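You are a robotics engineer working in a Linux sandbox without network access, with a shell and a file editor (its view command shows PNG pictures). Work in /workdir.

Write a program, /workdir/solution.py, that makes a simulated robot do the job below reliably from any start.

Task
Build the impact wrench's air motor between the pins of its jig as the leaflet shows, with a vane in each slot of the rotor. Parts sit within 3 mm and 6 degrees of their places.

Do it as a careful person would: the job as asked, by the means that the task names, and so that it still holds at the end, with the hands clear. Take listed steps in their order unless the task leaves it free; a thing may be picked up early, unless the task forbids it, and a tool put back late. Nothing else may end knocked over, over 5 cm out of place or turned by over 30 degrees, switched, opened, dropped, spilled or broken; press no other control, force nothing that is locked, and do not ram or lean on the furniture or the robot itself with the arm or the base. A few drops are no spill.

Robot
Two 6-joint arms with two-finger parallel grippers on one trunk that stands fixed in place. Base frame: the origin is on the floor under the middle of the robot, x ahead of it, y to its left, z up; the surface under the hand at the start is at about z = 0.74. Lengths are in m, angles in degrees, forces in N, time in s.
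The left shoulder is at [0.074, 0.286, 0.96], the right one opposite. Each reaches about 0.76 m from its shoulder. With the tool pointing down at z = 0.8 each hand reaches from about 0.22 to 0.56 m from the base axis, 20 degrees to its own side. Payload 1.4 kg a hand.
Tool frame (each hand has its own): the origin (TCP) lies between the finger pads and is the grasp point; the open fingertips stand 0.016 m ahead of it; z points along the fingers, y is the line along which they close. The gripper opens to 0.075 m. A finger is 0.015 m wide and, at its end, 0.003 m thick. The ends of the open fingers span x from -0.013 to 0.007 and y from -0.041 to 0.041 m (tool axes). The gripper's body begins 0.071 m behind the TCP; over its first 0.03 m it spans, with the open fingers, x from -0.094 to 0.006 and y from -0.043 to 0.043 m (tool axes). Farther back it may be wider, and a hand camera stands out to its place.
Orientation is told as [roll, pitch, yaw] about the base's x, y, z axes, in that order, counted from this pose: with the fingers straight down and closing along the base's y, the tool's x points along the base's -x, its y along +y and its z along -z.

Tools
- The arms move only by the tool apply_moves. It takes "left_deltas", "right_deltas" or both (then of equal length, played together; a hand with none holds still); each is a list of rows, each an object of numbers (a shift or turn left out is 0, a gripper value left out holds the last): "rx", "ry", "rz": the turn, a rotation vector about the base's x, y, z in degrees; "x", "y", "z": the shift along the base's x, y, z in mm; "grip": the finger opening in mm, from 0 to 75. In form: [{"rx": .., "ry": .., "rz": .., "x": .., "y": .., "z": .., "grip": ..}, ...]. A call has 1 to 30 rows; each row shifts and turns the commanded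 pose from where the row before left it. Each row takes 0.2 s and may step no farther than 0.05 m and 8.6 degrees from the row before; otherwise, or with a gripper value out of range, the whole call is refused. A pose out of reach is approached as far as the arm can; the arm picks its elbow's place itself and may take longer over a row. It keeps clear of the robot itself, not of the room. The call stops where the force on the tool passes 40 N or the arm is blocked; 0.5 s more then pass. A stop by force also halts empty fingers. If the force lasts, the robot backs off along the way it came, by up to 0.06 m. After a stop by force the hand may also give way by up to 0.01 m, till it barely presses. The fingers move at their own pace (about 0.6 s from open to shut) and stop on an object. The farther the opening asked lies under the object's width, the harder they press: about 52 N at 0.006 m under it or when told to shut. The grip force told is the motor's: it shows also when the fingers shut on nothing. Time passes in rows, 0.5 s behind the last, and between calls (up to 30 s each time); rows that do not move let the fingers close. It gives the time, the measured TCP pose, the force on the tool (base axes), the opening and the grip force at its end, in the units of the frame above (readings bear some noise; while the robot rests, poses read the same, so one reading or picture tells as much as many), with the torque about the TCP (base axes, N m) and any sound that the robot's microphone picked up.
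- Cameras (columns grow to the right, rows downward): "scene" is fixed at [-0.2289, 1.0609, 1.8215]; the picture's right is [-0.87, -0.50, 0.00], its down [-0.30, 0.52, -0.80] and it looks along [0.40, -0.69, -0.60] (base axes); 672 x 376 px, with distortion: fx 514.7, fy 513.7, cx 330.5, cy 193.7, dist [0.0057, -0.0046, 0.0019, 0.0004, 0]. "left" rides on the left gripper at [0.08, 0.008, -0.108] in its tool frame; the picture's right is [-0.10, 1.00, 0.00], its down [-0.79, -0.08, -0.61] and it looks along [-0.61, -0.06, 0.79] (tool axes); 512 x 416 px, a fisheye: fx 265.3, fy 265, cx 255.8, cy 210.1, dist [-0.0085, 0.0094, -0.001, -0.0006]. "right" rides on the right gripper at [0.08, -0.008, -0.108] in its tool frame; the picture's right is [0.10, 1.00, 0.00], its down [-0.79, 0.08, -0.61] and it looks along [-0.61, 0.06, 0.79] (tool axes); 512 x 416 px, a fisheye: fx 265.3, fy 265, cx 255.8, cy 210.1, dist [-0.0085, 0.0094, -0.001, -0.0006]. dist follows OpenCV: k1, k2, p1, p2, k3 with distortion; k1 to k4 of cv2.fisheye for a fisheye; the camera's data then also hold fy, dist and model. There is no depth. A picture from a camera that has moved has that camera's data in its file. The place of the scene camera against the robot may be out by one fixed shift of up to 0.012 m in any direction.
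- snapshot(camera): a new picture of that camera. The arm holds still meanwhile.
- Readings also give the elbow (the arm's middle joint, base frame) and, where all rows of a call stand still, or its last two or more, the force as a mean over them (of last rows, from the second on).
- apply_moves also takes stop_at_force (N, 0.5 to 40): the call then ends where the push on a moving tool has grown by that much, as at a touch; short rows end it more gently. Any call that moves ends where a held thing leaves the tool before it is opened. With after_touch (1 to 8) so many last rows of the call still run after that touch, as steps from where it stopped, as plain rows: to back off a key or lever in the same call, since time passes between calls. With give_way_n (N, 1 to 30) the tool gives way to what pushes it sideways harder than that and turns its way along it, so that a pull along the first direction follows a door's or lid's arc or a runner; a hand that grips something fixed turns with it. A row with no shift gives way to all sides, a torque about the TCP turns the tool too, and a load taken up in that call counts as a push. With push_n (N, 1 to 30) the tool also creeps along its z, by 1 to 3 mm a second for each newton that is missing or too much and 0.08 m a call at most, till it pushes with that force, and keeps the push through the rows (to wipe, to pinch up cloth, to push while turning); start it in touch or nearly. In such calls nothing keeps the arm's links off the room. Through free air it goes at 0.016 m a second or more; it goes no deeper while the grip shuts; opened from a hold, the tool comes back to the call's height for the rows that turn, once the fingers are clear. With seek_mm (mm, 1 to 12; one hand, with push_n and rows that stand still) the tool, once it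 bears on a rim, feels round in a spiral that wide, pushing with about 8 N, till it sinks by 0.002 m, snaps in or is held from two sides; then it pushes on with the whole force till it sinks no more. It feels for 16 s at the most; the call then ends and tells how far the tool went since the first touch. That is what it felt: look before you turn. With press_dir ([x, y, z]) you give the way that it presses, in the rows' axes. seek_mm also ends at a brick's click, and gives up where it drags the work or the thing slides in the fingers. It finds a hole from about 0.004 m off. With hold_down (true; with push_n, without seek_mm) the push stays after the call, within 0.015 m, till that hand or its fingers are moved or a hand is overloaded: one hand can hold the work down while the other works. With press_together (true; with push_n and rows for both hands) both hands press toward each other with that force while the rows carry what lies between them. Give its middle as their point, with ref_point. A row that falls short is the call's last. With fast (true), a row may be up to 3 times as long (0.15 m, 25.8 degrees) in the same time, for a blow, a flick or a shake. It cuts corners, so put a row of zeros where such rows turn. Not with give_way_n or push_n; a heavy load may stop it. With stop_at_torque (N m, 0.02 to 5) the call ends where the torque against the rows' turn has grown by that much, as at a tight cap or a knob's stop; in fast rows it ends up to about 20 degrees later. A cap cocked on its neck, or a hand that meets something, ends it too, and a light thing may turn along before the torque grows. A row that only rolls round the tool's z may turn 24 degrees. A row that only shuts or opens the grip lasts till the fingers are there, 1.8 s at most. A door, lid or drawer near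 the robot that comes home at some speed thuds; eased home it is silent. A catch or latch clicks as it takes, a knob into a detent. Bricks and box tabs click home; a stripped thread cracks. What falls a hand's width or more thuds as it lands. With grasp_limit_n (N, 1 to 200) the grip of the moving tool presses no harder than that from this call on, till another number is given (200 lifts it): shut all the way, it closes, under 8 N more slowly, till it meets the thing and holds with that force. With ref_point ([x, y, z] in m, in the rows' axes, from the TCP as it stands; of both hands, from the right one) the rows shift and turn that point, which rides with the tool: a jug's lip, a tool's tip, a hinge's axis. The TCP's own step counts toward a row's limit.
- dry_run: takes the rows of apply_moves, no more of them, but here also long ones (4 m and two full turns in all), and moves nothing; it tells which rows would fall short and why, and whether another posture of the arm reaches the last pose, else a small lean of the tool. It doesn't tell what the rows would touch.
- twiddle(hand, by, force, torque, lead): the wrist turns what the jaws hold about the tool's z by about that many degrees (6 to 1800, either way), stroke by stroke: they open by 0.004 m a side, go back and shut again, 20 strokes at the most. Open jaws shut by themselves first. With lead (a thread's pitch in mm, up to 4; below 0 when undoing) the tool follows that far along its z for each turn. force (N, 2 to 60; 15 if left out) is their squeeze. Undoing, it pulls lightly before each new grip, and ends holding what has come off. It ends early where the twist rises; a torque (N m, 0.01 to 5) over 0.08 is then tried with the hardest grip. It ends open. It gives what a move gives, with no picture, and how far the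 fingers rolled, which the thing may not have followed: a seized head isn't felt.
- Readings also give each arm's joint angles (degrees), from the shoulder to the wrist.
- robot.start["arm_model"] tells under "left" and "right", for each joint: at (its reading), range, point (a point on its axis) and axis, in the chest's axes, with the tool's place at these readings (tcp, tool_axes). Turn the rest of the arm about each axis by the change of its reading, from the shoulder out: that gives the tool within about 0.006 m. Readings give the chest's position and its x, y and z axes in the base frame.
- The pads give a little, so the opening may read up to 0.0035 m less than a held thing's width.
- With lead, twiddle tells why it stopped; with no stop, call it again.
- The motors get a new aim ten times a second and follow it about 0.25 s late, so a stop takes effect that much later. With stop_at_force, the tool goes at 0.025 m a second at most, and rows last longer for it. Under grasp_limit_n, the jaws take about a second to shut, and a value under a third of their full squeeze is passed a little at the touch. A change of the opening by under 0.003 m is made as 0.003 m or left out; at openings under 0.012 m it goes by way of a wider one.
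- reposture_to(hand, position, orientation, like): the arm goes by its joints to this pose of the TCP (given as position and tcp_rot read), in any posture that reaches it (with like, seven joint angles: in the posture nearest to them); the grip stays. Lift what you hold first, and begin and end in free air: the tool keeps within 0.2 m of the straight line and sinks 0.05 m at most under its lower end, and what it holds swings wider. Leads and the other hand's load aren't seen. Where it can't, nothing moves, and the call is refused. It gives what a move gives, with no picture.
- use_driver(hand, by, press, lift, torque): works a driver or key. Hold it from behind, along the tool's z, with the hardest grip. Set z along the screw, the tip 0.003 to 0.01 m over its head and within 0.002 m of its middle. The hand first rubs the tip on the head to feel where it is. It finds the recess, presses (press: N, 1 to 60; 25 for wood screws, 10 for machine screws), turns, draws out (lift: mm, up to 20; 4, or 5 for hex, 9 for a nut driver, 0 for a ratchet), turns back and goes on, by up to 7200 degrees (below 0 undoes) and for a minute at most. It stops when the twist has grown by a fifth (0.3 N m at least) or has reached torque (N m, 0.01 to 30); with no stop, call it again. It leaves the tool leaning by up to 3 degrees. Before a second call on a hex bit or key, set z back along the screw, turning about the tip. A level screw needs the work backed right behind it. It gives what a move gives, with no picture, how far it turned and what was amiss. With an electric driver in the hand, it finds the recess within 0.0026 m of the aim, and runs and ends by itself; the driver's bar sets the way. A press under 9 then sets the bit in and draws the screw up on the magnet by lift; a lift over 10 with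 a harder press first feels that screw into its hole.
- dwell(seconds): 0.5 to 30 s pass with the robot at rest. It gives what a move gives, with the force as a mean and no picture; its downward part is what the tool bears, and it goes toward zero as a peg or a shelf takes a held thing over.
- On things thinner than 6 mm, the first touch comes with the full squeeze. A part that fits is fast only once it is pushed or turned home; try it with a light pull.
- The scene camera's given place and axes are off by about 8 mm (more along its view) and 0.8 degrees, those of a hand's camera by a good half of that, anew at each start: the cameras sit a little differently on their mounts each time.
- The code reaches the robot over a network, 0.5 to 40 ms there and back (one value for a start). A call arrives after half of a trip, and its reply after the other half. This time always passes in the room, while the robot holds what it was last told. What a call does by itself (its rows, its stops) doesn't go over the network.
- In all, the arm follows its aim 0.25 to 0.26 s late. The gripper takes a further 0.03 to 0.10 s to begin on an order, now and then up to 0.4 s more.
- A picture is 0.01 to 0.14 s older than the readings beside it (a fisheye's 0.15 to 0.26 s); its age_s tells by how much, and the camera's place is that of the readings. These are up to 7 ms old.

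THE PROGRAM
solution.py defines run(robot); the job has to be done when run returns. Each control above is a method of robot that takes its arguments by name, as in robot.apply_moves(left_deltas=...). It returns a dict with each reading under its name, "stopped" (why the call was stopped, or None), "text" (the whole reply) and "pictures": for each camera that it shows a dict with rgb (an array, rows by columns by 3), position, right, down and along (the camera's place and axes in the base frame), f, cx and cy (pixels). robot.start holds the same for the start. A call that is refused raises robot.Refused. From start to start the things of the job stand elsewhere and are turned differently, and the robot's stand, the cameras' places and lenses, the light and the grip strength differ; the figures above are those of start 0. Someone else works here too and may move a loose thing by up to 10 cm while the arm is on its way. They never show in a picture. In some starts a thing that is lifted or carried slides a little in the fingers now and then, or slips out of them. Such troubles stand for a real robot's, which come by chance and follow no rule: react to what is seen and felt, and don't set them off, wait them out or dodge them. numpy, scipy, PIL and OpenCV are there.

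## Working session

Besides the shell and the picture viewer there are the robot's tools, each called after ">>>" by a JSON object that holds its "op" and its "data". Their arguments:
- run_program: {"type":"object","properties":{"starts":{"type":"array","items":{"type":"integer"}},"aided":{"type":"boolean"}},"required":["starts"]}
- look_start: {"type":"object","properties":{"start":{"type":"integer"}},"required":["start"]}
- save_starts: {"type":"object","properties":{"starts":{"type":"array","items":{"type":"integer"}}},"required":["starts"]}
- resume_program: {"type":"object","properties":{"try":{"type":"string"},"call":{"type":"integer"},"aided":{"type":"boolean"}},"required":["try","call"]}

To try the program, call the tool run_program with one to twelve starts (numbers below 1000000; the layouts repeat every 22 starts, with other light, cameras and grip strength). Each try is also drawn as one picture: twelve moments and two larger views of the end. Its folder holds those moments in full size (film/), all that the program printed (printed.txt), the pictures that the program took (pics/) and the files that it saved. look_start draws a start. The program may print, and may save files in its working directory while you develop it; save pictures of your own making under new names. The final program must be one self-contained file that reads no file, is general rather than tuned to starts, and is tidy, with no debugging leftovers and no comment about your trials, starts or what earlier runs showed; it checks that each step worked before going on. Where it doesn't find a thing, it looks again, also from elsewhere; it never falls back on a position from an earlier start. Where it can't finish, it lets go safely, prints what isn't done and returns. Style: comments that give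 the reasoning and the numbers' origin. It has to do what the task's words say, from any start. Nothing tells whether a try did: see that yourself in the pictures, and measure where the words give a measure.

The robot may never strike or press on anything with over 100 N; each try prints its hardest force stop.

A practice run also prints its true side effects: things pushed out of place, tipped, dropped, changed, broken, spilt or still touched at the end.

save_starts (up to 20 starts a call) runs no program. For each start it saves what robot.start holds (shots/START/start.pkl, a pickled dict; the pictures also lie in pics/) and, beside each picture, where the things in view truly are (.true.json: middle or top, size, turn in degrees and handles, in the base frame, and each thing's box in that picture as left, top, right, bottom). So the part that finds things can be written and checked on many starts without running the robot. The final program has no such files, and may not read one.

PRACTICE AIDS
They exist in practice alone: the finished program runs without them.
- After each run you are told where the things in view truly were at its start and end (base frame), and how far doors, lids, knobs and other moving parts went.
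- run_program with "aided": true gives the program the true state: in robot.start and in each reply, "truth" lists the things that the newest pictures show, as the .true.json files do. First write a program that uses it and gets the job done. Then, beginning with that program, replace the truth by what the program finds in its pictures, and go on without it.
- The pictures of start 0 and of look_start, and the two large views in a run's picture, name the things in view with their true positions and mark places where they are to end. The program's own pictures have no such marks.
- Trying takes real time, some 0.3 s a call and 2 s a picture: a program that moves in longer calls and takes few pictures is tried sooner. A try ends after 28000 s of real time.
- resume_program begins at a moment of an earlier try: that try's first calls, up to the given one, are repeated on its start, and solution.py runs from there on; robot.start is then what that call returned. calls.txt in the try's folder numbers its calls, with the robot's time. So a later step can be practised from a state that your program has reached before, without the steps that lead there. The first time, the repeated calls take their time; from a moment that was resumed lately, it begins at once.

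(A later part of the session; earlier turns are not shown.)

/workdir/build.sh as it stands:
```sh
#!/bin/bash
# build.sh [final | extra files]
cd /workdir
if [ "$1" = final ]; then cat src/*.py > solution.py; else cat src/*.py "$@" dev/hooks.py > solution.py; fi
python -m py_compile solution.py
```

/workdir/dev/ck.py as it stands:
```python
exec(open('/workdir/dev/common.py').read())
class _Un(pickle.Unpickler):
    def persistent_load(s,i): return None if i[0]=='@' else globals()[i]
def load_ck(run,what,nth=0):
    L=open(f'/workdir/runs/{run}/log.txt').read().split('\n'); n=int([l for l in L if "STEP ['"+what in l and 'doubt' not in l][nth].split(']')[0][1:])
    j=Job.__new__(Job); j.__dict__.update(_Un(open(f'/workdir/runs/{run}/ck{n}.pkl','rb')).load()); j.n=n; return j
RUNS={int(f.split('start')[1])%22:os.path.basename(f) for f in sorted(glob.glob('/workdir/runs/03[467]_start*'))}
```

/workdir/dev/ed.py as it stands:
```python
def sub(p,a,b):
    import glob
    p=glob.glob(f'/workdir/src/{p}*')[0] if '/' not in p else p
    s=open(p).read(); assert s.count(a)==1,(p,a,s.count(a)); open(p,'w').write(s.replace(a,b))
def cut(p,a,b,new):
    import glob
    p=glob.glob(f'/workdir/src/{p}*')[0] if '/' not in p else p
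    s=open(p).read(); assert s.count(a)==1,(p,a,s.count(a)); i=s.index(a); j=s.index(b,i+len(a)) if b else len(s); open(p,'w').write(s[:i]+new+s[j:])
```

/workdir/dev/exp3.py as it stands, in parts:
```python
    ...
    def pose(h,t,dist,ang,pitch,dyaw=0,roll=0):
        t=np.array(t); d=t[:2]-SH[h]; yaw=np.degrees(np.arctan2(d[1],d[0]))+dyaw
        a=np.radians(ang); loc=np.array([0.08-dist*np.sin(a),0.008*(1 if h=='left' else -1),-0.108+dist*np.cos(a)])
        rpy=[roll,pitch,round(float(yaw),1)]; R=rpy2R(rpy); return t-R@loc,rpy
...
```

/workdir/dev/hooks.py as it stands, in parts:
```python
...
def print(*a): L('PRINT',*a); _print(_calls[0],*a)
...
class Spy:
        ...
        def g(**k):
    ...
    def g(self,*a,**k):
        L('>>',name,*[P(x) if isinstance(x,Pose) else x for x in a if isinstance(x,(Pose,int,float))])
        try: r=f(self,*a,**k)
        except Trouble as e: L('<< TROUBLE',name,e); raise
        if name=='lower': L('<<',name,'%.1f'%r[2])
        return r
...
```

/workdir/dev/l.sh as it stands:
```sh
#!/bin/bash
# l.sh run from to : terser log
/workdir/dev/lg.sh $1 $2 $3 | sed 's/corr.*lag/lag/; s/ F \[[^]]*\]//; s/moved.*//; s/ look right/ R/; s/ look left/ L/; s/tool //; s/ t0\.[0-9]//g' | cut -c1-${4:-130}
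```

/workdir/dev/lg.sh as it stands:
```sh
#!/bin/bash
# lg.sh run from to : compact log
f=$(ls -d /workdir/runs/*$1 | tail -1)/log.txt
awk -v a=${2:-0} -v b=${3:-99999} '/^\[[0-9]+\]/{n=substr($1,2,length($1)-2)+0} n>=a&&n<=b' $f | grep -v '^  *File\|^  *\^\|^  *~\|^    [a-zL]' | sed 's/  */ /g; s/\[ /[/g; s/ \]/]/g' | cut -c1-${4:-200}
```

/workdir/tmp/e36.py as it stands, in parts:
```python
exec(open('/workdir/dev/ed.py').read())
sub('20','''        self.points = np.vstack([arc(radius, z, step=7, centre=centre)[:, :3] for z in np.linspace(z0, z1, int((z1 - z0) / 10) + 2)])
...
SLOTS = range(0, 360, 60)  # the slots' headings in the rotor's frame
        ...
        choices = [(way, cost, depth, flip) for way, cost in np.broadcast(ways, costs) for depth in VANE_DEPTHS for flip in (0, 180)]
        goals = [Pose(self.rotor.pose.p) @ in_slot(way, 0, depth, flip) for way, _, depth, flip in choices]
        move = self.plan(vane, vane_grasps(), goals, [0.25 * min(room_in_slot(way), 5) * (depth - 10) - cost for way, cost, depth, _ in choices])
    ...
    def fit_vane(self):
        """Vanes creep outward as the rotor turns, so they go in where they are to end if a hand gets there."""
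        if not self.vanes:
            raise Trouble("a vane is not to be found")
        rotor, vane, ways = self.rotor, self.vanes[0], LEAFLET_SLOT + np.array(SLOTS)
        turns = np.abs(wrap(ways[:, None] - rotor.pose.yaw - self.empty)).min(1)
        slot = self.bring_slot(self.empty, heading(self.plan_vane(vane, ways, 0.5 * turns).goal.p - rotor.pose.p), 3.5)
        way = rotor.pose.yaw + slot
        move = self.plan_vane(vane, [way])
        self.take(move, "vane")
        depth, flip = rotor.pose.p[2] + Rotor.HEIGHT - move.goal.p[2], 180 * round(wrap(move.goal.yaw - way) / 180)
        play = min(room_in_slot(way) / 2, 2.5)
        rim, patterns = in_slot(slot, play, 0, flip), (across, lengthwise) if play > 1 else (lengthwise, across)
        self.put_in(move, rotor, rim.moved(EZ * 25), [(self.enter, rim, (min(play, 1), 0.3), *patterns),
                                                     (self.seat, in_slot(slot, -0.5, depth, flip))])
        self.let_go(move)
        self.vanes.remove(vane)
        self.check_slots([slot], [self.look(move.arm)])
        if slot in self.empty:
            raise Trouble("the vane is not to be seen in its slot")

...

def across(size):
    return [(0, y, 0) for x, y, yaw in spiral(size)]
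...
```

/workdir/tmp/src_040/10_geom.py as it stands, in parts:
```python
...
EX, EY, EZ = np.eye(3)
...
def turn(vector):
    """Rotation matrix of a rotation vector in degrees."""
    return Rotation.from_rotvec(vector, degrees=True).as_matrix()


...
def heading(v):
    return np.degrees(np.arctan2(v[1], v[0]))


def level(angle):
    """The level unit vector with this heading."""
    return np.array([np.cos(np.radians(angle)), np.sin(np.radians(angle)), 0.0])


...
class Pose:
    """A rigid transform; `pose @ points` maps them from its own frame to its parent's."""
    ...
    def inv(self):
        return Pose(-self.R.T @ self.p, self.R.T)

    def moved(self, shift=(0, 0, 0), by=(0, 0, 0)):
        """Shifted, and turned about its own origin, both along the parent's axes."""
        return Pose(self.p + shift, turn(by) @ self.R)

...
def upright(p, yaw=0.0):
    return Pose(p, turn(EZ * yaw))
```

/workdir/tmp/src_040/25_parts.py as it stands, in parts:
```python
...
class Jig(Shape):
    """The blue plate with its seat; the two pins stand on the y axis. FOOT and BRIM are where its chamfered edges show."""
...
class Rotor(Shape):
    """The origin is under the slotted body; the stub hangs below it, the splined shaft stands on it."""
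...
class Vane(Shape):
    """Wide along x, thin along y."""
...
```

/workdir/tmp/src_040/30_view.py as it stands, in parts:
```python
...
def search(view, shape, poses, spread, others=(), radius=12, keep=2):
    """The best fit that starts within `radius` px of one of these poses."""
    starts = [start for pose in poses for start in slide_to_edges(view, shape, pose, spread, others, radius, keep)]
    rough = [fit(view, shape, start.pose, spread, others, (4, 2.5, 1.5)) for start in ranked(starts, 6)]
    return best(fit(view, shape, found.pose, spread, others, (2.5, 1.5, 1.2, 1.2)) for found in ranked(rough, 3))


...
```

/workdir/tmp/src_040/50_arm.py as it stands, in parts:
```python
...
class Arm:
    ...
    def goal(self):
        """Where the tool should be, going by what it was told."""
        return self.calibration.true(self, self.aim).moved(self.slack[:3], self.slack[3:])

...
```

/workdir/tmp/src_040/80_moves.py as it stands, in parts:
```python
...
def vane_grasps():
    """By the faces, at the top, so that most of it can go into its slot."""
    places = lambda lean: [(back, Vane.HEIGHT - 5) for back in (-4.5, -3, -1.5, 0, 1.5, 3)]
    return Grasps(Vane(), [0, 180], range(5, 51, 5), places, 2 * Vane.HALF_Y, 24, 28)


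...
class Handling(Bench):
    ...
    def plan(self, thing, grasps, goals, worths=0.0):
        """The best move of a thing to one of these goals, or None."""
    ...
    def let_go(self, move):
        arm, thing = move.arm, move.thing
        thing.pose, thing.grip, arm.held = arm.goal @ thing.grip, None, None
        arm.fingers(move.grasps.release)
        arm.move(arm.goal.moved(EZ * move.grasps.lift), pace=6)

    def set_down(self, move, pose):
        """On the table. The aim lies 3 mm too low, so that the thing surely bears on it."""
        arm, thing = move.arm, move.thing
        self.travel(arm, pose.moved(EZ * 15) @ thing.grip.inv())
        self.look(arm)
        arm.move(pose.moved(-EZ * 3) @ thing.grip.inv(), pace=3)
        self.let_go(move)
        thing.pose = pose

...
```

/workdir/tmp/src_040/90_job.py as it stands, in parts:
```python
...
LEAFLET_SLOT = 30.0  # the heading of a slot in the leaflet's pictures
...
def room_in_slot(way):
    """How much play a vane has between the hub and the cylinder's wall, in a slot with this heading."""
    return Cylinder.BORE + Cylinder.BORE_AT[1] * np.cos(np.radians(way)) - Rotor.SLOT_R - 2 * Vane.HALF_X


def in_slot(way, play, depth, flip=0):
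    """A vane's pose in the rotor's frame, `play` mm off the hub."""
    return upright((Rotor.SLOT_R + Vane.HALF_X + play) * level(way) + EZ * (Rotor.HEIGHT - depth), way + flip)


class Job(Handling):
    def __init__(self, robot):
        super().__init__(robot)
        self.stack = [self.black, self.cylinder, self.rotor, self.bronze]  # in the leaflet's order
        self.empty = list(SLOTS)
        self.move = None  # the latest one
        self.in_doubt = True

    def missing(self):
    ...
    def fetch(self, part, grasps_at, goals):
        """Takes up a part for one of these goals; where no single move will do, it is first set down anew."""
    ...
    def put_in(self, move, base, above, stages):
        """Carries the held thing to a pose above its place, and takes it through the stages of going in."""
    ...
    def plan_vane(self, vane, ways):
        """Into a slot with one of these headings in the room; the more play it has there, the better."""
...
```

```bash
cd /workdir && cp tmp/src_040/20_shapes.py src/ && sed -i '1a import glob' tmp/e36.py && sed -i 's/(across, lengthwise) if play > 1 else (lengthwise, across)/(crosswise, lengthwise) if play > 1 else (lengthwise, crosswise)/; s/^def across(size)/def crosswise(size)/' tmp/e36.py && cat >> tmp/e36.py <<'EOF'
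sub('90','''        move = self.fetch(self.rotor, shaft_grasps, [upright(self.rotor.seat, yaw) for yaw in range(0, 360, 10)])
''','''        yaws = np.arange(0, 360, 10)
        move = self.fetch(self.rotor, shaft_grasps, [upright(self.rotor.seat, yaw) for yaw in yaws], 8 * (yaws % 60 == LEAFLET_SLOT))
''')
sub('90','def fetch(self, part, grasps_at, goals):','def fetch(self, part, grasps_at, goals, worths=0.0):')
sub('90','move = self.plan(part, grasps_at(part.pose), goals)','move = self.plan(part, grasps_at(part.pose), goals, worths)')
EOF
python tmp/e36.py && ./build.sh && cat > tmp/h1.py <<'EOF'
exec(open('/workdir/dev/ck.py').read())
import time
for lay in sorted(RUNS):
    j=load_ck(RUNS[lay],'vane'); row=[]; j.jig.shape=Jig(); j.rotor.shape=Rotor()
    for way in (-150,-90,-30,30,90,150):
        try:
            m=j.plan_vane(j.vanes[0],[way]); T=m.goal@m.grasp; z=T.R[:,2]; yaw=heading(np.cross(T.R[:,1],EZ))
            row.append('%3.0f%s d%2.0f y%4.0f l%2.0f'%(m.merit,m.arm.side[0],68-m.goal.p[2],yaw,np.degrees(np.arctan2(z@level(yaw),-z[2]))))
        except Trouble: row.append(' '*18)
    t=time.time(); j.plan_vane(j.vanes[0],30+np.array(SLOTS))
    print('L%-2d'%lay,'|'.join(row),'%.1fs'%(time.time()-t))
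EOF
python tmp/h1.py
```

```text
L0   49l d23 y  30 l40| 51r d15 y  90 l25| 53l d15 y -30 l35| 59r d15 y  30 l25| 52l d19 y -90 l35| 49l d23 y -30 l40 4.2s
L1   49l d23 y  30 l40| 47l d15 y -90 l45| 51l d15 y -30 l35| 50l d15 y  30 l40| 49l d15 y -90 l45| 49l d23 y -30 l40 2.0s
L2   49l d23 y  30 l40| 52l d15 y -90 l25| 59l d15 y -30 l25| 59l d15 y  30 l25| 53l d19 y -90 l30| 49l d23 y -30 l40 3.6s
L3   49l d23 y  30 l40| 52l d15 y -90 l30| 56l d15 y -30 l30| 59r d15 y  30 l25| 51l d15 y -90 l25| 49r d23 y -30 l40 3.6s
L4   49r d23 y  30 l40| 51r d15 y  90 l30| 50r d15 y -30 l40| 59r d15 y  30 l25| 51r d15 y  90 l35| 49r d23 y -30 l40 2.3s
L5   49l d23 y  30 l40| 54l d15 y -90 l15| 68l d26 y -30 l15| 68l d26 y  30 l15| 53l d19 y -90 l30| 50r d23 y 150 l 5 6.0s
L6   49r d23 y  30 l40|                  | 48l d15 y -30 l45| 48l d15 y  30 l45| 43l d15 y -90 l50| 49l d23 y -30 l45 1.3s
L7   49r d23 y  30 l40| 38r d15 y  90 l50| 39l d15 y -30 l45| 53r d15 y  30 l35| 38l d15 y -90 l50| 48l d23 y -30 l50 1.0s
L8   49l d23 y  30 l40| 53l d15 y -90 l20| 65l d26 y -30 l15| 63l d23 y  30 l20| 51l d15 y -90 l25| 49l d23 y -30 l40 3.7s
L9   49l d23 y  30 l40| 51r d15 y  90 l30| 53l d15 y -30 l35| 57r d19 y  30 l25| 51l d15 y -90 l35| 49r d23 y -30 l40 3.6s
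L10  49r d23 y  30 l40| 53r d19 y  90 l30| 63r d23 y -30 l20| 64r d26 y  30 l15| 52r d15 y  90 l20| 49r d23 y -30 l40 4.4s
L11  49l d23 y  30 l40| 53r d19 y  90 l30| 53l d15 y -30 l30| 56r d15 y  30 l30| 51l d15 y -90 l30| 49l d23 y -30 l40 4.3s
L12  49l d23 y  30 l40| 52l d15 y -90 l30| 60l d23 y -30 l20| 59r d15 y  30 l25| 53l d19 y -90 l30| 49l d23 y -30 l40 5.2s
L13  49r d23 y  30 l35|                  |                  | 50r d15 y  30 l40|                  |                   1.1s
L14  49r d23 y  30 l40| 36r d15 y  90 l50| 51l d15 y -30 l35| 53r d15 y  30 l35| 47l d15 y -90 l50| 49l d23 y -30 l40 1.3s
L15  49l d23 y  30 l40| 52r d19 y  90 l30| 53l d15 y -30 l35| 56r d15 y  30 l30| 51l d15 y -90 l35| 49r d23 y -30 l40 4.5s
L16  49l d23 y  30 l40| 52l d15 y -90 l25| 63l d23 y -30 l20| 63l d23 y  30 l20| 53l d19 y -90 l30| 49l d23 y -30 l40 4.1s
L17  49l d23 y  30 l40| 52l d15 y -90 l30| 59l d15 y -30 l25| 59l d15 y  30 l25| 53l d19 y -90 l30| 49l d23 y -30 l40 2.8s
L18  49l d23 y  30 l40| 53r d19 y  90 l30| 59l d15 y -30 l25| 59r d15 y  30 l25| 51l d15 y -90 l25| 49l d23 y -30 l40 3.8s
L19  49l d23 y  30 l40| 51r d15 y  90 l25| 51r d15 y -30 l35| 59r d15 y  30 l25| 52r d15 y  90 l30| 49l d23 y -30 l40 3.0s
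L20  49l d23 y  30 l40| 46l d15 y -90 l45| 48l d15 y -30 l45| 50r d15 y  30 l40| 49l d15 y -90 l45| 49l d23 y -30 l40 1.4s
L21  49l d23 y  30 l40| 44l d15 y -90 l45| 53l d15 y -30 l35| 50l d15 y  30 l40| 49l d15 y -90 l45| 49l d23 y -30 l40 1.6s
```

```bash
cd /workdir && cat > tmp/e37.py <<'EOF'
exec(open('/workdir/dev/ed.py').read())
cut('90','def in_slot(way','class Job','''def in_slot(way, depth, flip):
    """A vane's pose over the rotor's origin, with its lower end at the hub. Where there is room, its top leans outward:
    it then lands on its outer corner, and bounces toward the hub."""
    corner = Pose(Rotor.SLOT_R * EX + EZ * (Rotor.HEIGHT - depth), turn(EY * (5 if room_in_slot(way) > 3 else 0)))
    return upright((0, 0, 0), way) @ corner @ upright(Vane.HALF_X * EX, flip)


''')
sub('90','in_slot(way, 0, depth, flip) for','in_slot(way, depth, flip) for')
cut('90','        depth, flip = rotor.pose.p[2]','        self.let_go(move)','''        goal, play = upright(rotor.pose.p, way - slot).inv() @ move.goal, min(room_in_slot(way) / 2, 2)
        rim = goal.moved(play * level(slot) + EZ * (Rotor.HEIGHT - goal.p[2]))
        patterns = (crosswise, lengthwise) if play > 1 else (lengthwise, crosswise)
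        self.put_in(move, rotor, rim.moved(EZ * 25),
                    [(self.enter, rim, (min(play, 1), 0.3), *patterns), (self.seat, goal.moved(-0.5 * level(slot)))])
''')
sub('80','[0, 180], range(5, 51, 5), places, 2 * Vane','[0, 180], range(5, 56, 5), places, 2 * Vane')
EOF
python tmp/e37.py && ./build.sh && python tmp/h1.py | cut -c1-130 && sed -n '/def fit_vane/,/def settle/p' src/90*
```

```text
L0   49l d23 y  30 l40| 53r d15 y  90 l25| 61l d19 y -30 l30| 65r d19 y  30 l25| 52l d15 y -90 l40| 49l d23 y -30 l40 4.1s
L1   49l d23 y  30 l40| 40l d15 y -90 l40| 60l d19 y -30 l30| 55l d15 y  30 l40| 52l d15 y -90 l45| 49l d23 y -30 l40 2.1s
L2   49l d23 y  30 l40| 52r d15 y  90 l40| 68l d19 y -30 l20| 65l d19 y  30 l25| 53l d15 y -90 l30| 49l d23 y -30 l40 3.1s
L3   49l d23 y  30 l40| 53r d16 y  90 l30| 65l d20 y -30 l25| 65r d24 y  30 l25| 53l d16 y -90 l35| 49r d23 y -30 l40 3.6s
L4   49r d23 y  30 l40| 53r d16 y  90 l30| 54r d16 y -30 l40| 65r d20 y  30 l25| 50r d16 y  90 l35| 49r d23 y -30 l40 2.4s
L5   49l d23 y  30 l40| 54l d16 y -90 l10| 70l d24 y -30 l15| 74l d24 y  30 l10| 56l d20 y -90 l30| 50r d23 y 150 l 5 6.3s
L6   49l d23 y  30 l40| 36r d15 y  90 l60| 59l d15 y -30 l35| 51l d15 y  30 l45| 46l d15 y -90 l55| 49l d23 y -30 l40 1.7s
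L7   49r d23 y  30 l40| 45r d16 y  90 l50| 51l d16 y -30 l45| 58r d16 y  30 l35| 47l d16 y -90 l55| 48l d23 y -30 l50 1.4s
L8   49l d23 y  30 l40| 53l d16 y -90 l20| 68l d24 y -30 l20| 68l d20 y  30 l20| 53l d16 y -90 l25| 49l d23 y -30 l40 4.0s
L9   49l d23 y  30 l40| 53r d15 y  90 l30| 61l d19 y -30 l30| 62r d23 y  30 l25| 52l d15 y -90 l40| 49r d23 y -30 l40 4.3s
L10  49r d23 y  30 l40| 54r d15 y  90 l20| 67r d23 y -30 l20| 68r d23 y  30 l20| 52r d15 y  90 l30| 49r d23 y -30 l40 3.8s
L11  49l d23 y  30 l40| 55r d19 y  90 l30| 62l d19 y -30 l25| 61r d19 y  30 l30| 53l d15 y -90 l35| 49r d23 y -30 l40 3.4s
L12  49l d23 y  30 l40| 53r d15 y  90 l25| 65l d19 y -30 l25| 65r d19 y  30 l25| 53l d15 y -90 l25| 49l d23 y -30 l40 3.9s
L13  49r d23 y  30 l35|                  |                  | 53r d16 y  30 l40|                  |                   0.9s
L14  49r d23 y  30 l40| 43r d16 y  90 l50| 59l d16 y -30 l35| 56r d16 y  30 l35| 48l d16 y -90 l50| 49l d23 y -30 l40 1.9s
L15  49l d23 y  30 l40| 53r d16 y  90 l35| 61l d20 y -30 l30| 61r d20 y  30 l30| 52l d16 y -90 l40| 49r d23 y -30 l40 4.6s
L16  49l d23 y  30 l40| 52r d15 y  90 l40| 68l d23 y -30 l20| 67l d23 y  30 l20| 53l d15 y -90 l25| 49l d23 y -30 l40 4.0s
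L17  49l d23 y  30 l40| 53r d15 y  90 l35| 67l d19 y -30 l20| 65l d19 y  30 l25| 53l d15 y -90 l30| 49l d23 y -30 l40 3.5s
L18  49l d23 y  30 l40| 53r d16 y  90 l30| 65l d20 y -30 l25| 65r d20 y  30 l25| 53l d16 y -90 l25| 49l d23 y -30 l40 4.2s
L19  49l d23 y  30 l40| 53r d15 y  90 l25| 59l d15 y -30 l35| 65r d19 y  30 l25| 52r d15 y  90 l30| 49l d23 y -30 l40 3.7s
L20  49l d23 y  30 l40| 41l d16 y -90 l45| 57l d16 y -30 l35| 55l d16 y  30 l40| 51l d16 y -90 l45| 49l d23 y -30 l40 1.7s
L21  49l d23 y  30 l40| 43l d16 y -90 l45| 61l d20 y -30 l30| 56l d16 y  30 l40| 51l d16 y -90 l45| 49l d23 y -30 l40 2.0s
    def fit_vane(self):
        """Vanes creep outward as the rotor turns, so they go in where they are to end if a hand gets there."""
        if not self.vanes:
            raise Trouble("a vane is not to be found")
        rotor, vane, ways = self.rotor, self.vanes[0], LEAFLET_SLOT + np.array(SLOTS)
        turns = np.abs(wrap(ways[:, None] - rotor.pose.yaw - self.empty)).min(1)
        slot = self.bring_slot(self.empty, heading(self.plan_vane(vane, ways, 0.5 * turns).goal.p - rotor.pose.p), 3.5)
        way = rotor.pose.yaw + slot
        move = self.plan_vane(vane, [way])
        self.take(move, "vane")
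        goal, play = upright(rotor.pose.p, way - slot).inv() @ move.goal, min(room_in_slot(way) / 2, 2)
        rim = goal.moved(play * level(slot) + EZ * (Rotor.HEIGHT - goal.p[2]))
        patterns = (crosswise, lengthwise) if play > 1 else (lengthwise, crosswise)
        self.put_in(move, rotor, rim.moved(EZ * 25),
                    [(self.enter, rim, (min(play, 1), 0.3), *patterns), (self.seat, goal.moved(-0.5 * level(slot)))])
        self.let_go(move)
        self.vanes.remove(vane)
        self.check_slots([slot], [self.look(move.arm)])
        if slot in self.empty:
            raise Trouble("the vane is not to be seen in its slot")

    def settle_vanes(self):
```

>>> {"op": "run_program", "data": {"starts": [286,287,291,292,293,296], "aided": true}}

```text
start 286: the program ran to its end; ended at 5153 s after 2713 calls; force stops 0; side effects: none; picture: runs/041_start286/film.png
truly, at the start (base frame, m): black end plate middle [0.399, 0.132, 0.746], turned -38.0 degrees; motor cylinder middle [0.384, -0.029, 0.76], turned -17.0 degrees; slotted rotor middle [0.511, -0.147, 0.783], turned -91.0 degrees; bronze end plate middle [0.528, 0.141, 0.746], turned -145.0 degrees; fibre vane middle [0.401, -0.111, 0.764], turned -91.0 degrees; fibre vane middle [0.446, -0.111, 0.764], turned -91.0 degrees; fibre vane middle [0.4, -0.146, 0.764], turned -91.0 degrees; fibre vane middle [0.445, -0.146, 0.764], turned -91.0 degrees; fibre vane middle [0.4, -0.181, 0.764], turned -91.0 degrees; fibre vane middle [0.445, -0.181, 0.764], turned -91.0 degrees; chisel grease pot middle [0.346, -0.337, 0.76], turned -90.0 degrees; spare motor brush middle [0.421, -0.377, 0.754], turned -90.0 degrees; vane rack middle [0.463, -0.147, 0.749], turned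 -91.0 degrees; red pot lid middle [0.348, -0.428, 0.745], turned 90.0 degrees; care kit tray middle [0.181, -0.432, 0.752], turned -90.0 degrees; spare motor brush middle [0.421, -0.437, 0.754], turned -90.0 degrees
truly, at the end (base frame, m): black end plate middle [0.501, 0.005, 0.762], turned -90.0 degrees; motor cylinder middle [0.501, 0.005, 0.788], turned -90.0 degrees; slotted rotor middle [0.501, 0.005, 0.793], turned 130.0 degrees; bronze end plate middle [0.528, 0.141, 0.746], turned -145.0 degrees; fibre vane middle [0.496, -0.008, 0.788], turned 67.0 degrees; fibre vane middle [0.516, 0.008, 0.788], turned -174.0 degrees; fibre vane middle [0.488, 0.003, 0.788], turned 7.0 degrees; fibre vane middle [0.492, 0.016, 0.788], turned -53.0 degrees; chisel grease pot middle [0.346, -0.337, 0.76], turned -90.0 degrees; care kit tray middle [0.181, -0.432, 0.752], turned -90.0 degrees; red pot lid middle [0.348, -0.428, 0.745], turned 90.0 degrees; small oil bottle middle [0.346, -0.507, 0.783], turned -90.0 degrees; steel planet gear middle [0.366, 0.406, 0.746], turned -90.0 degrees; steel planet gear middle [0.366, 0.354, 0.746], turned -90.0 degrees; steel planet gear middle [0.366, 0.458, 0.746], turned -90.0 degrees; spare motor brush middle [0.421, -0.377, 0.754], turned -90.0 degrees
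65 the cylinder is not where it was; looking again
330 the rotor's slots are not to be seen; looking again
525 the rotor's slots are not to be seen; looking again
597 the rotor's slots are not to be seen; looking again
673 the rotor's slots are not to be seen; looking again
749 the rotor's slots are not to be seen; looking again
825 the rotor's slots are not to be seen; looking again
901 the rotor's slots are not to be seen; looking again
977 the rotor's slots are not to be seen; looking again
1053 the rotor's slots are not to be seen; looking again
1129 the rotor's slots are not to be seen; looking again
1354 the rotor's slots are not to be seen; looking again
1427 the rotor's slots are not to be seen; looking again
1703 the rotor's slots are not to be seen; looking again
1773 the rotor's slots are not to be seen; looking again
1849 the rotor's slots are not to be seen; looking again
1977 the rotor's slots are not to be seen; looking again
2316 the rotor's slots are not to be seen; looking again
2389 the rotor's slots are not to be seen; looking again
2637 the rotor's slots are not to be seen; looking again
2710 the rotor's slots are not to be seen; looking again
2713 not done: bronze end plate

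start 287: the program ran to its end; ended at 777 s after 544 calls; force stops 0; side effects: none; picture: runs/041_start287/film.png
truly, at the start (base frame, m): black end plate middle [0.428, 0.088, 0.746], turned 80.0 degrees; motor cylinder middle [0.523, 0.197, 0.76], turned 137.0 degrees; slotted rotor middle [0.617, -0.073, 0.776], turned 3.0 degrees; bronze end plate middle [0.435, 0.272, 0.746], turned -178.0 degrees; fibre vane middle [0.436, -0.084, 0.764], turned -79.0 degrees; fibre vane middle [0.48, -0.076, 0.764], turned -79.0 degrees; fibre vane middle [0.443, -0.118, 0.764], turned -79.0 degrees; fibre vane middle [0.487, -0.11, 0.764], turned -79.0 degrees; fibre vane middle [0.449, -0.153, 0.764], turned -79.0 degrees; fibre vane middle [0.493, -0.144, 0.764], turned -79.0 degrees; chisel grease pot middle [0.396, -0.287, 0.76], turned -90.0 degrees; care kit tray middle [0.231, -0.382, 0.752], turned -90.0 degrees; vane rack middle [0.505, -0.107, 0.749], turned -79.0 degrees; red pot lid middle [0.398, -0.377, 0.745], turned 90.0 degrees; spare motor brush middle [0.471, -0.327, 0.754], turned -90.0 degrees; spare motor brush middle [0.471, -0.387, 0.754], turned -90.0 degrees
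truly, at the end (base frame, m): black end plate middle [0.551, 0.056, 0.762], turned 90.0 degrees; motor cylinder middle [0.551, 0.055, 0.788], turned -90.0 degrees; slotted rotor middle [0.551, 0.056, 0.793], turned -90.0 degrees; bronze end plate middle [0.551, 0.055, 0.814], turned 90.0 degrees; care kit tray middle [0.231, -0.382, 0.752], turned -90.0 degrees; small oil bottle middle [0.396, -0.457, 0.783], turned -90.0 degrees; red pot lid middle [0.398, -0.377, 0.745], turned 90.0 degrees; steel planet gear middle [0.416, 0.404, 0.746], turned -90.0 degrees; chisel grease pot middle [0.396, -0.287, 0.76], turned -90.0 degrees; spare motor brush middle [0.471, -0.387, 0.754], turned -90.0 degrees; spare motor brush middle [0.471, -0.327, 0.754], turned -90.0 degrees; small ball bearing middle [0.471, 0.455, 0.744], turned -90.0 degrees; knurled nut middle [0.526, 0.49, 0.749], turned 90.0 degrees; motor pinion middle [0.596, 0.398, 0.772], turned -90.0 degrees; black planet carrier middle [0.596, 0.462, 0.773], turned -90.0 degrees; shaft rack middle [0.596, 0.47, 0.753], turned -90.0 degrees
544 the air motor is built

start 291: the program ran to its end; ended at 793 s after 503 calls; force stops 0; side effects: none; picture: runs/041_start291/film.png
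truly, at the start (base frame, m): black end plate middle [0.393, 0.078, 0.746], turned 154.0 degrees; motor cylinder middle [0.301, 0.023, 0.76], turned 131.0 degrees; slotted rotor middle [0.44, -0.135, 0.783], turned -104.0 degrees; bronze end plate middle [0.366, 0.207, 0.746], turned 127.0 degrees; fibre vane middle [0.341, -0.073, 0.764], turned -104.0 degrees; fibre vane middle [0.385, -0.085, 0.764], turned -104.0 degrees; fibre vane middle [0.332, -0.107, 0.764], turned -104.0 degrees; fibre vane middle [0.376, -0.119, 0.764], turned -104.0 degrees; fibre vane middle [0.324, -0.141, 0.764], turned -104.0 degrees; fibre vane middle [0.367, -0.152, 0.764], turned -104.0 degrees; vane rack middle [0.393, -0.123, 0.749], turned -104.0 degrees; chisel grease pot middle [0.296, -0.337, 0.76], turned -90.0 degrees; spare motor brush middle [0.371, -0.377, 0.754], turned -90.0 degrees; red pot lid middle [0.298, -0.427, 0.745], turned 90.0 degrees; care kit tray middle [0.131, -0.432, 0.752], turned -90.0 degrees; spare motor brush middle [0.371, -0.437, 0.754], turned -90.0 degrees
truly, at the end (base frame, m): black end plate middle [0.451, 0.005, 0.762], turned -90.0 degrees; motor cylinder middle [0.451, 0.005, 0.788], turned -90.0 degrees; slotted rotor middle [0.451, 0.005, 0.793], turned -89.0 degrees; bronze end plate middle [0.451, 0.005, 0.814], turned -90.0 degrees; chisel grease pot middle [0.296, -0.337, 0.76], turned -90.0 degrees; red pot lid middle [0.298, -0.427, 0.745], turned 90.0 degrees; small oil bottle middle [0.296, -0.507, 0.783], turned -90.0 degrees; steel planet gear middle [0.316, 0.406, 0.746], turned -90.0 degrees; steel planet gear middle [0.316, 0.354, 0.746], turned -90.0 degrees; steel planet gear middle [0.316, 0.458, 0.746], turned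 -90.0 degrees; spare motor brush middle [0.371, -0.377, 0.754], turned -90.0 degrees; spare motor brush middle [0.371, -0.437, 0.754], turned -90.0 degrees; small ball bearing middle [0.371, 0.405, 0.744], turned -90.0 degrees; bronze planet gear middle [0.371, 0.453, 0.745], turned -90.0 degrees; steel planet gear middle [0.316, 0.51, 0.746], turned -90.0 degrees; care kit tray middle [0.131, -0.432, 0.752], turned -90.0 degrees
38 the black end plate has slipped from the fingers; looking again
503 the air motor is built

start 292: the program ran to its end; ended at 1911 s after 1046 calls; force stops 0; side effects: none; picture: runs/041_start292/film.png
truly, at the start (base frame, m): black end plate middle [0.419, 0.079, 0.746], turned 63.0 degrees; motor cylinder middle [0.593, 0.223, 0.76], turned 70.0 degrees; slotted rotor middle [0.546, -0.083, 0.783], turned -87.0 degrees; bronze end plate middle [0.497, 0.2, 0.746], turned 15.0 degrees; fibre vane middle [0.433, -0.054, 0.764], turned -87.0 degrees; fibre vane middle [0.478, -0.051, 0.764], turned -87.0 degrees; fibre vane middle [0.435, -0.089, 0.764], turned -87.0 degrees; fibre vane middle [0.48, -0.086, 0.764], turned -87.0 degrees; fibre vane middle [0.437, -0.124, 0.764], turned -87.0 degrees; fibre vane middle [0.482, -0.121, 0.764], turned -87.0 degrees; steel planet gear middle [0.416, 0.456, 0.746], turned -90.0 degrees; steel planet gear middle [0.416, 0.404, 0.746], turned -90.0 degrees; steel planet gear middle [0.416, 0.508, 0.746], turned -90.0 degrees; chisel grease pot middle [0.396, -0.287, 0.76], turned -90.0 degrees; steel planet gear middle [0.416, 0.56, 0.746], turned -90.0 degrees; vane rack middle [0.498, -0.085, 0.749], turned -87.0 degrees
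truly, at the end (base frame, m): black end plate middle [0.551, 0.055, 0.762], turned 90.0 degrees; motor cylinder middle [0.551, 0.055, 0.788], turned -90.0 degrees; slotted rotor middle [0.551, 0.055, 0.793], turned 161.0 degrees; bronze end plate middle [0.497, 0.2, 0.746], turned 15.0 degrees; fibre vane middle [0.429, -0.053, 0.764], turned -86.0 degrees; fibre vane middle [0.474, -0.049, 0.764], turned -86.0 degrees; fibre vane middle [0.431, -0.088, 0.764], turned -86.0 degrees; fibre vane middle [0.476, -0.084, 0.764], turned -86.0 degrees; fibre vane middle [0.479, -0.119, 0.764], turned -86.0 degrees; care kit tray middle [0.231, -0.382, 0.752], turned -90.0 degrees; small oil bottle middle [0.396, -0.457, 0.783], turned -90.0 degrees; red pot lid middle [0.398, -0.377, 0.745], turned 90.0 degrees; steel planet gear middle [0.416, 0.404, 0.746], turned -90.0 degrees; chisel grease pot middle [0.396, -0.287, 0.76], turned -90.0 degrees; steel planet gear middle [0.416, 0.456, 0.746], turned -90.0 degrees; steel planet gear middle [0.416, 0.508, 0.746], turned -90.0 degrees
31 the black end plate is not where it was; looking again
305 the rotor's slots are not to be seen; looking again
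377 the rotor's slots are not to be seen; looking again
453 the rotor's slots are not to be seen; looking again
529 the rotor's slots are not to be seen; looking again
602 the rotor's slots are not to be seen; looking again
675 the rotor's slots are not to be seen; looking again
751 the rotor's slots are not to be seen; looking again
827 the rotor's slots are not to be seen; looking again
900 the rotor's slots are not to be seen; looking again
973 the rotor's slots are not to be seen; looking again
1043 the rotor's slots are not to be seen; looking again
1046 not done: vane, vane, vane, vane, vane, bronze end plate

start 293: the program ran to its end; ended at 1395 s after 869 calls; force stops 0; side effects: none; picture: runs/041_start293/film.png
truly, at the start (base frame, m): black end plate middle [0.434, 0.062, 0.746], turned 62.0 degrees; motor cylinder middle [0.385, -0.106, 0.76], turned 159.0 degrees; slotted rotor middle [0.642, -0.142, 0.767], turned -37.0 degrees; bronze end plate middle [0.592, 0.179, 0.746], turned 27.0 degrees; fibre vane middle [0.453, -0.105, 0.764], turned -90.0 degrees; fibre vane middle [0.498, -0.105, 0.764], turned -90.0 degrees; fibre vane middle [0.453, -0.14, 0.764], turned -90.0 degrees; fibre vane middle [0.498, -0.14, 0.764], turned -90.0 degrees; fibre vane middle [0.453, -0.175, 0.764], turned -90.0 degrees; fibre vane middle [0.498, -0.175, 0.764], turned -90.0 degrees; chisel grease pot middle [0.396, -0.337, 0.76], turned -90.0 degrees; vane rack middle [0.516, -0.14, 0.749], turned -90.0 degrees; spare motor brush middle [0.471, -0.377, 0.754], turned -90.0 degrees; care kit tray middle [0.231, -0.432, 0.752], turned -90.0 degrees; red pot lid middle [0.398, -0.428, 0.745], turned 90.0 degrees; spare motor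 brush middle [0.471, -0.437, 0.754], turned -90.0 degrees
truly, at the end (base frame, m): black end plate middle [0.551, 0.005, 0.762], turned 90.0 degrees; motor cylinder middle [0.551, 0.005, 0.788], turned -90.0 degrees; slotted rotor middle [0.552, 0.005, 0.793], turned -32.0 degrees; bronze end plate middle [0.592, 0.179, 0.746], turned 27.0 degrees; fibre vane middle [0.476, -0.04, 0.76], turned -92.0 degrees; care kit tray middle [0.231, -0.432, 0.752], turned -90.0 degrees; chisel grease pot middle [0.396, -0.337, 0.76], turned -90.0 degrees; small oil bottle middle [0.396, -0.507, 0.783], turned -90.0 degrees; red pot lid middle [0.398, -0.428, 0.745], turned 90.0 degrees; steel planet gear middle [0.416, 0.406, 0.746], turned -90.0 degrees; steel planet gear middle [0.416, 0.354, 0.746], turned -90.0 degrees; spare motor brush middle [0.471, -0.377, 0.754], turned -90.0 degrees; spare motor brush middle [0.471, -0.437, 0.754], turned -90.0 degrees; small ball bearing middle [0.471, 0.405, 0.744], turned -90.0 degrees; black planet carrier middle [0.596, 0.412, 0.773], turned -90.0 degrees; motor pinion middle [0.596, 0.348, 0.772], turned -90.0 degrees
85 the cylinder has slipped from the fingers; looking again
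147 the cylinder has slipped from the fingers; looking again
534 the rotor is not to be seen; looking again
679 a vane is not to be found; looking again
712 a vane is not to be found; looking again
738 a vane is not to be found; looking again
764 a vane is not to be found; looking again
790 a vane is not to be found; looking again
816 a vane is not to be found; looking again
842 a vane is not to be found; looking again
868 a vane is not to be found; looking again
869 not done: vane, bronze end plate

start 296: the program ran to its end; ended at 1549 s after 907 calls; force stops 0; side effects: none; picture: runs/041_start296/film.png
truly, at the start (base frame, m): black end plate middle [0.452, 0.106, 0.746], turned -25.0 degrees; motor cylinder middle [0.428, 0.211, 0.76], turned 117.0 degrees; slotted rotor middle [0.524, -0.21, 0.783], turned -100.0 degrees; bronze end plate middle [0.542, 0.159, 0.746], turned -121.0 degrees; fibre vane middle [0.42, -0.157, 0.764], turned -100.0 degrees; fibre vane middle [0.465, -0.164, 0.764], turned -100.0 degrees; fibre vane middle [0.414, -0.191, 0.764], turned -100.0 degrees; fibre vane middle [0.459, -0.199, 0.764], turned -100.0 degrees; fibre vane middle [0.409, -0.226, 0.764], turned -100.0 degrees; fibre vane middle [0.453, -0.233, 0.764], turned -100.0 degrees; chisel grease pot middle [0.346, -0.387, 0.76], turned -90.0 degrees; spare motor brush middle [0.421, -0.427, 0.754], turned -90.0 degrees; vane rack middle [0.477, -0.202, 0.749], turned -100.0 degrees; red pot lid middle [0.348, -0.478, 0.745], turned 90.0 degrees; spare motor brush middle [0.421, -0.487, 0.754], turned -90.0 degrees; care kit tray middle [0.181, -0.482, 0.752], turned -90.0 degrees
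truly, at the end (base frame, m): black end plate middle [0.501, -0.045, 0.762], turned -90.0 degrees; motor cylinder middle [0.501, -0.045, 0.788], turned -90.0 degrees; slotted rotor middle [0.501, -0.045, 0.793], turned 53.0 degrees; bronze end plate middle [0.542, 0.159, 0.746], turned -121.0 degrees; fibre vane middle [0.42, -0.157, 0.764], turned -100.0 degrees; fibre vane middle [0.464, -0.164, 0.764], turned -100.0 degrees; fibre vane middle [0.414, -0.191, 0.764], turned -100.0 degrees; fibre vane middle [0.458, -0.199, 0.764], turned -100.0 degrees; fibre vane middle [0.489, -0.044, 0.788], turned -9.0 degrees; fibre vane middle [0.452, -0.233, 0.764], turned -100.0 degrees; chisel grease pot middle [0.346, -0.387, 0.76], turned -90.0 degrees; care kit tray middle [0.181, -0.482, 0.752], turned -90.0 degrees; red pot lid middle [0.348, -0.478, 0.745], turned 90.0 degrees; small oil bottle middle [0.346, -0.557, 0.783], turned -90.0 degrees; spare motor brush middle [0.421, -0.427, 0.754], turned -90.0 degrees; spare motor brush middle [0.421, -0.487, 0.754], turned -90.0 degrees
31 the black end plate is not where it was; looking again
289 the rotor's slots are not to be seen; looking again
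356 the rotor's slots are not to be seen; looking again
423 the rotor's slots are not to be seen; looking again
493 the rotor's slots are not to be seen; looking again
563 the rotor's slots are not to be seen; looking again
630 the rotor's slots are not to be seen; looking again
697 the rotor's slots are not to be seen; looking again
767 the rotor's slots are not to be seen; looking again
834 the rotor's slots are not to be seen; looking again
904 the rotor's slots are not to be seen; looking again
907 not done: vane, vane, vane, vane, vane, bronze end plate
```

```bash
cd /workdir && dev/l.sh 041_start296 225 262 150 | tail -32; dev/l.sh 041_start293 505 545 170 | head -50
```

```text
[227] R A [12.7 5.8 111.3] lag [0.4 -0.4 -2.5] open 12.9 
[227] see_seated rotor True 0.60/164 [0.2 -0.4 28.2] y30.3 
[230] R A [0.6 -0.3 116.6] lag [0. 0. -1.5] open 12.9 
[230] see_seated rotor True 0.60/178 [0.1 0. 28.1] y30.4 
[233] R A [-1.1 2.8 119.1] lag [-0.3 0.1 1.] open 12.9 
[233] see_seated rotor True 0.62/174 [-0.3 1. 27.9] y30.6 
[236] R A [0.5 -3. 116.9] lag [-0.5 -0.8 -1.4] open 12.9 
[236] see_seated rotor True 0.64/170 [-0.5 -1.1 27.9] y30.3 
[239] R A [0.5 -0.7 117.4] lag [-0.3 0. -1.3] open 12.9 
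[239] see_seated rotor True 0.58/177 [-0.1 -0.5 28.1] y31.8 
[239] plan rotor right merit 90 pick yaw 52 lean 15 set yaw 77 lean 15 goal [-0.1 -0.5 28.1] y56.8 1.5s
[239] >> close_on
[243] R A [-2. -2.8 120.4] lag [-0.1 -0.1 -0.4] open 33.8 
[243] see_seated rotor True 0.62/151 [-0.5 -1.3 27.9] y30.2 
[246] R A [-3.6 -3.5 100.5] lag [-1.5 -0.5 -0.5] open 33.8 
[246] see_seated rotor True 0.62/151 [-0.1 -1. 27.9] y29.9 
[249] R A [-1.1 -2.5 92.6] lag [-0.7 -0.2 1.1] open 33.8 
[249] see_seated rotor True 0.64/151 [0.2 -0.6 28.] y29.4 
[252] R A [-1.2 -3. 90.4] lag [-0.1 -0.7 0.8] open 33.8 
[252] see_seated rotor True 0.58/169 [-0.1 -0.5 27.9] y30.0 
[253] shut at 9.2
[254] >> let_go
[258] R A [-0.2 -3.8 117.3] lag [-0.2 -0.3 -1.7] open 19.1 
[258] see_seated rotor True 0.62/159 [0.2 -0.8 27.9] y53.9 
[261] R A [-1.2 0.1 115.4] lag [-1.3 -1. -1.9] open 19.1 
[261] see_seated rotor True 0.60/171 [0.4 0.7 28.] y56.1 
[506] grip 0.55/53 [-0.5 0.2 -0.4 -0. -0. -0.]
[506] R A [-9.8 -29.1 120.9] lag [-20.7 -4.9 10.4] open 1.9 held [-11.7 -19.7 81.8] y-75.5 t3.7
[506] see_seated rotor True 0.56/98 [1. -0.1 27.7] y30.0 
[506] miss [4.8 -12.7 11.6 0.1 -1.3 14.5]
[506] << TROUBLE align the vane bears on something
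[506] << TROUBLE enter the vane bears on something
[510] grip 0.61/52 [-0.8 -0.4 -0.7 -0.2 0. 0.]
[510] R A [1.6 -23.6 130.8] lag [0.8 0.7 -0.6] open 1.9 held [2. -13.3 93.] y-90.0 t4.7
[510] >> enter [-6.9 -12. 40.] y-120.0 t5.0
[510] >> align [-6.9 -12. 43.] y-120.0 t5.0
[513] grip 0.42/37 [0. 0. 0. 0. 0. 0.]
[513] R A [1.4 -26.2 107.8] lag [1.3 -1.5 -1.4] open 1.9 held [1.5 -15.9 69.9] y-90.1 t4.6
[513] see_seated rotor True 0.54/74 [0.7 -0.1 27.9] y29.9 
[513] miss [2.1 0.8 -0.8 -0.3 -0.4 -0.]
[516] grip 0.52/22 [-0. -0.1 0. -0. 0. 0.]
[516] R A [-1.3 -22.2 109.6] lag [-0.2 0.9 -0.6] open 1.9 held [-0.9 -11.5 71.9] y-90.2 t5.2
[516] see_seated rotor True 0.55/74 [0.6 -0.1 27.9] y32.5 
[516] miss [-2.5 -2. 0.7 0.2 0.2 -2.7]
[519] grip 0.57/39 [0.5 0.1 0.4 0.1 -0. -0.]
[519] R A [1.8 -22.7 108.4] lag [0.8 0.9 -1.1] open 1.9 held [1.8 -12.5 69.8] y-87.6 t4.5
[519] see_seated rotor True 0.51/81 [0.6 -0. 28.] y32.2 
[519] miss [-1.3 0.7 -1.2 0.4 -0.5 0.2]
[522] grip 0.56/36 [-0.9 -0. -0.7 0. -0. -0.]
[522] R A [1.9 -24.1 106.6] lag [1.2 0.5 -3.2] open 1.9 held [1.5 -13.7 69.3] y-87.7 t5.0
[522] see_seated rotor True 0.55/64 [0.7 0.1 27.9] y39.5 
[522] miss [0.1 -1.5 -1.6 0.4 0. -7.2]
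[525] grip 0.46/39 [0.5 0.1 0.5 0.1 -0. -0.]
[525] R A [5.4 -22.6 110.1] lag [-1.2 1. -0.1] open 1.9 held [3.6 -12.1 72.1] y-80.5 t5.2
[525] see_seated rotor True 0.55/81 [0.9 0. 27.8] y34.7 
[525] miss [-1.6 1.7 1.2 -0.6 0.2 4.7]
[528] grip 0.40/52 [0. 0. 0. 0. 0. 0.]
[528] R A [1.8 -23.8 107.1] lag [0.2 0.9 -2.5] open 1.9 held [1.2 -13.7 69.] y-85.2 t4.5
[528] see_seated rotor True 0.54/64 [0.5 0. 27.9] y33.6 
[528] miss [0.1 -0.2 -1.9 0.3 -0.5 1.2]
[528] >> lower [-6.9 -12. 33.] y-120.0 t5.0
[531] R A [2.3 -24.2 99.6] lag [1.1 -0.1 -2.2] open 1.9 held [1.6 -13.8 61.6] y-86.2 t5.0
[531] see_seated rotor True 0.74/34 [-0.1 0.5 28.4] y25.0 
[531] miss [0.3 2.9 0.2 -0.8 0. 8.7]
[531] << lower 0.2
[531] >> seat [-5.7 -9.9 24.5] y-120.0 t5.0
[531] >> lower [-5.7 -9.9 24.5] y-120.0 t5.0
[534] R A [-0.1 -23.7 94.] lag [0.4 0.5 -0.1] open 1.9 held [0.4 -12.8 56.1] y-95.1 t5.6
[534] see_seated rotor False 0.53/46 [0.4 1.4 29.8] y37.9 
[534] << TROUBLE lower the rotor is not to be seen
[534] << TROUBLE seat the rotor is not to be seen
[534] PRINT the rotor is not to be seen; looking again
[534] STEP ['vane'] 4 doubt
[536] >> set_down [-78. -50. 0.] y-91.0
[539] grip 0.49/52 [0. 0. 0. 0. 0. 0.]
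[539] R A [-77.1 -58.7 53.8] lag [1.2 0.4 -0.4] open 1.9 held [-77. -52. 14.9] y-90.9
```

```bash
cd /workdir && cat > tmp/h3.py <<'EOF'
# landing of each vane: way, depth, lean, lowers, truth radius after release
import pickle,glob,sys,re,os,numpy as np
for d in sorted(sum((glob.glob(f'/workdir/runs/{a}*') for a in sys.argv[1:]),[])):
    L=open(d+'/log.txt').read().split('\n'); T=pickle.load(open(d+'/truth.pkl','rb')); row=[]; plan=None
    for i,l in enumerate(L):
        if 'plan vane' in l and 'goal' in l: plan=l; lows=0
        if '>> lower' in l and plan: lows+=1
        if 'STEP' in l: plan=None
        if '>> let_go' in l and plan and lows:
            n=int(l[1:l.index(']')]); g=[float(x) for x in re.search(r'goal \[(.*?)\]',plan).group(1).split()]; way=np.degrees(np.arctan2(g[1],g[0])); lean=re.findall(r'lean (-?\d+)',plan)[1]; r='  - '; m='  - '
            for k in sorted(k for k in T if k>n)[:4]:
                c=[x[1:3] for x in T[k] if x[0]=='rotor']
                v=[np.hypot(x[1]-c[0][0],x[2]-c[0][1]) for x in T[k] if c and x[0]=='vane' and abs((np.degrees(np.arctan2(x[2]-c[0][1],x[1]-c[0][0]))-way+180)%360-180)<15 and np.hypot(x[1]-c[0][0],x[2]-c[0][1])<22]
                if v: r='%4.1f'%(v[0]-11.9); break
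            for x in L[i:]:
                if 'STEP' in x: break
                if ' slot ' in x: m='%4s'%x.split()[-1]; break
            row.append('%4.0f d%2.0f l%2s n%d %s/%s'%(way,68-g[2],lean,lows,r,m)); plan=None
    print(d[-3:],'|'.join(row))
EOF
python tmp/h3.py 041
```

```text
286   31 d20 l25 n2 -0.2/ 0.7| -29 d15 l35 n2  1.1/  - | -35 d20 l25 n2  1.1/  - |  32 d20 l25 n2  1.5/ 0.9| -30 d19 l25 n2  0.6/  - |  28 d20 l25 n2 -0.2/ 0.9
287  -31 d20 l30 n2 -0.7/-0.1|  32 d16 l40 n2  2.0/ 3.1|  94 d15 l40 n2  0.1/ 0.3|-152 d23 l40 n5  1.1/ 1.2| 150 d23 l40 n2  0.6/ 1.3| -89 d16 l40 n2  3.1/ 3.6
291   29 d24 l10 n2  1.1/ 0.4| -26 d24 l15 n2  0.6/ 0.6|  96 d20 l30 n2  0.1/ 0.4| -93 d16 l10 n2  1.1/ 1.2|-149 d23 l 5 n2 -0.2/ 0.6| 153 d23 l 5 n2  0.6/ 1.4
292  -33 d15 l35 n2  2.0/  - 
293   35 d16 l35 n2 -0.2/-0.4|-151 d23 l40 n2  0.3/ 1.6| -27 d15 l35 n2  2.4/ 3.2| 146 d23 l40 n2  2.0/ 1.3| -91 d15 l45 n2  3.1/ 3.0
296   26 d24 l20 n2  0.6/  - 
```

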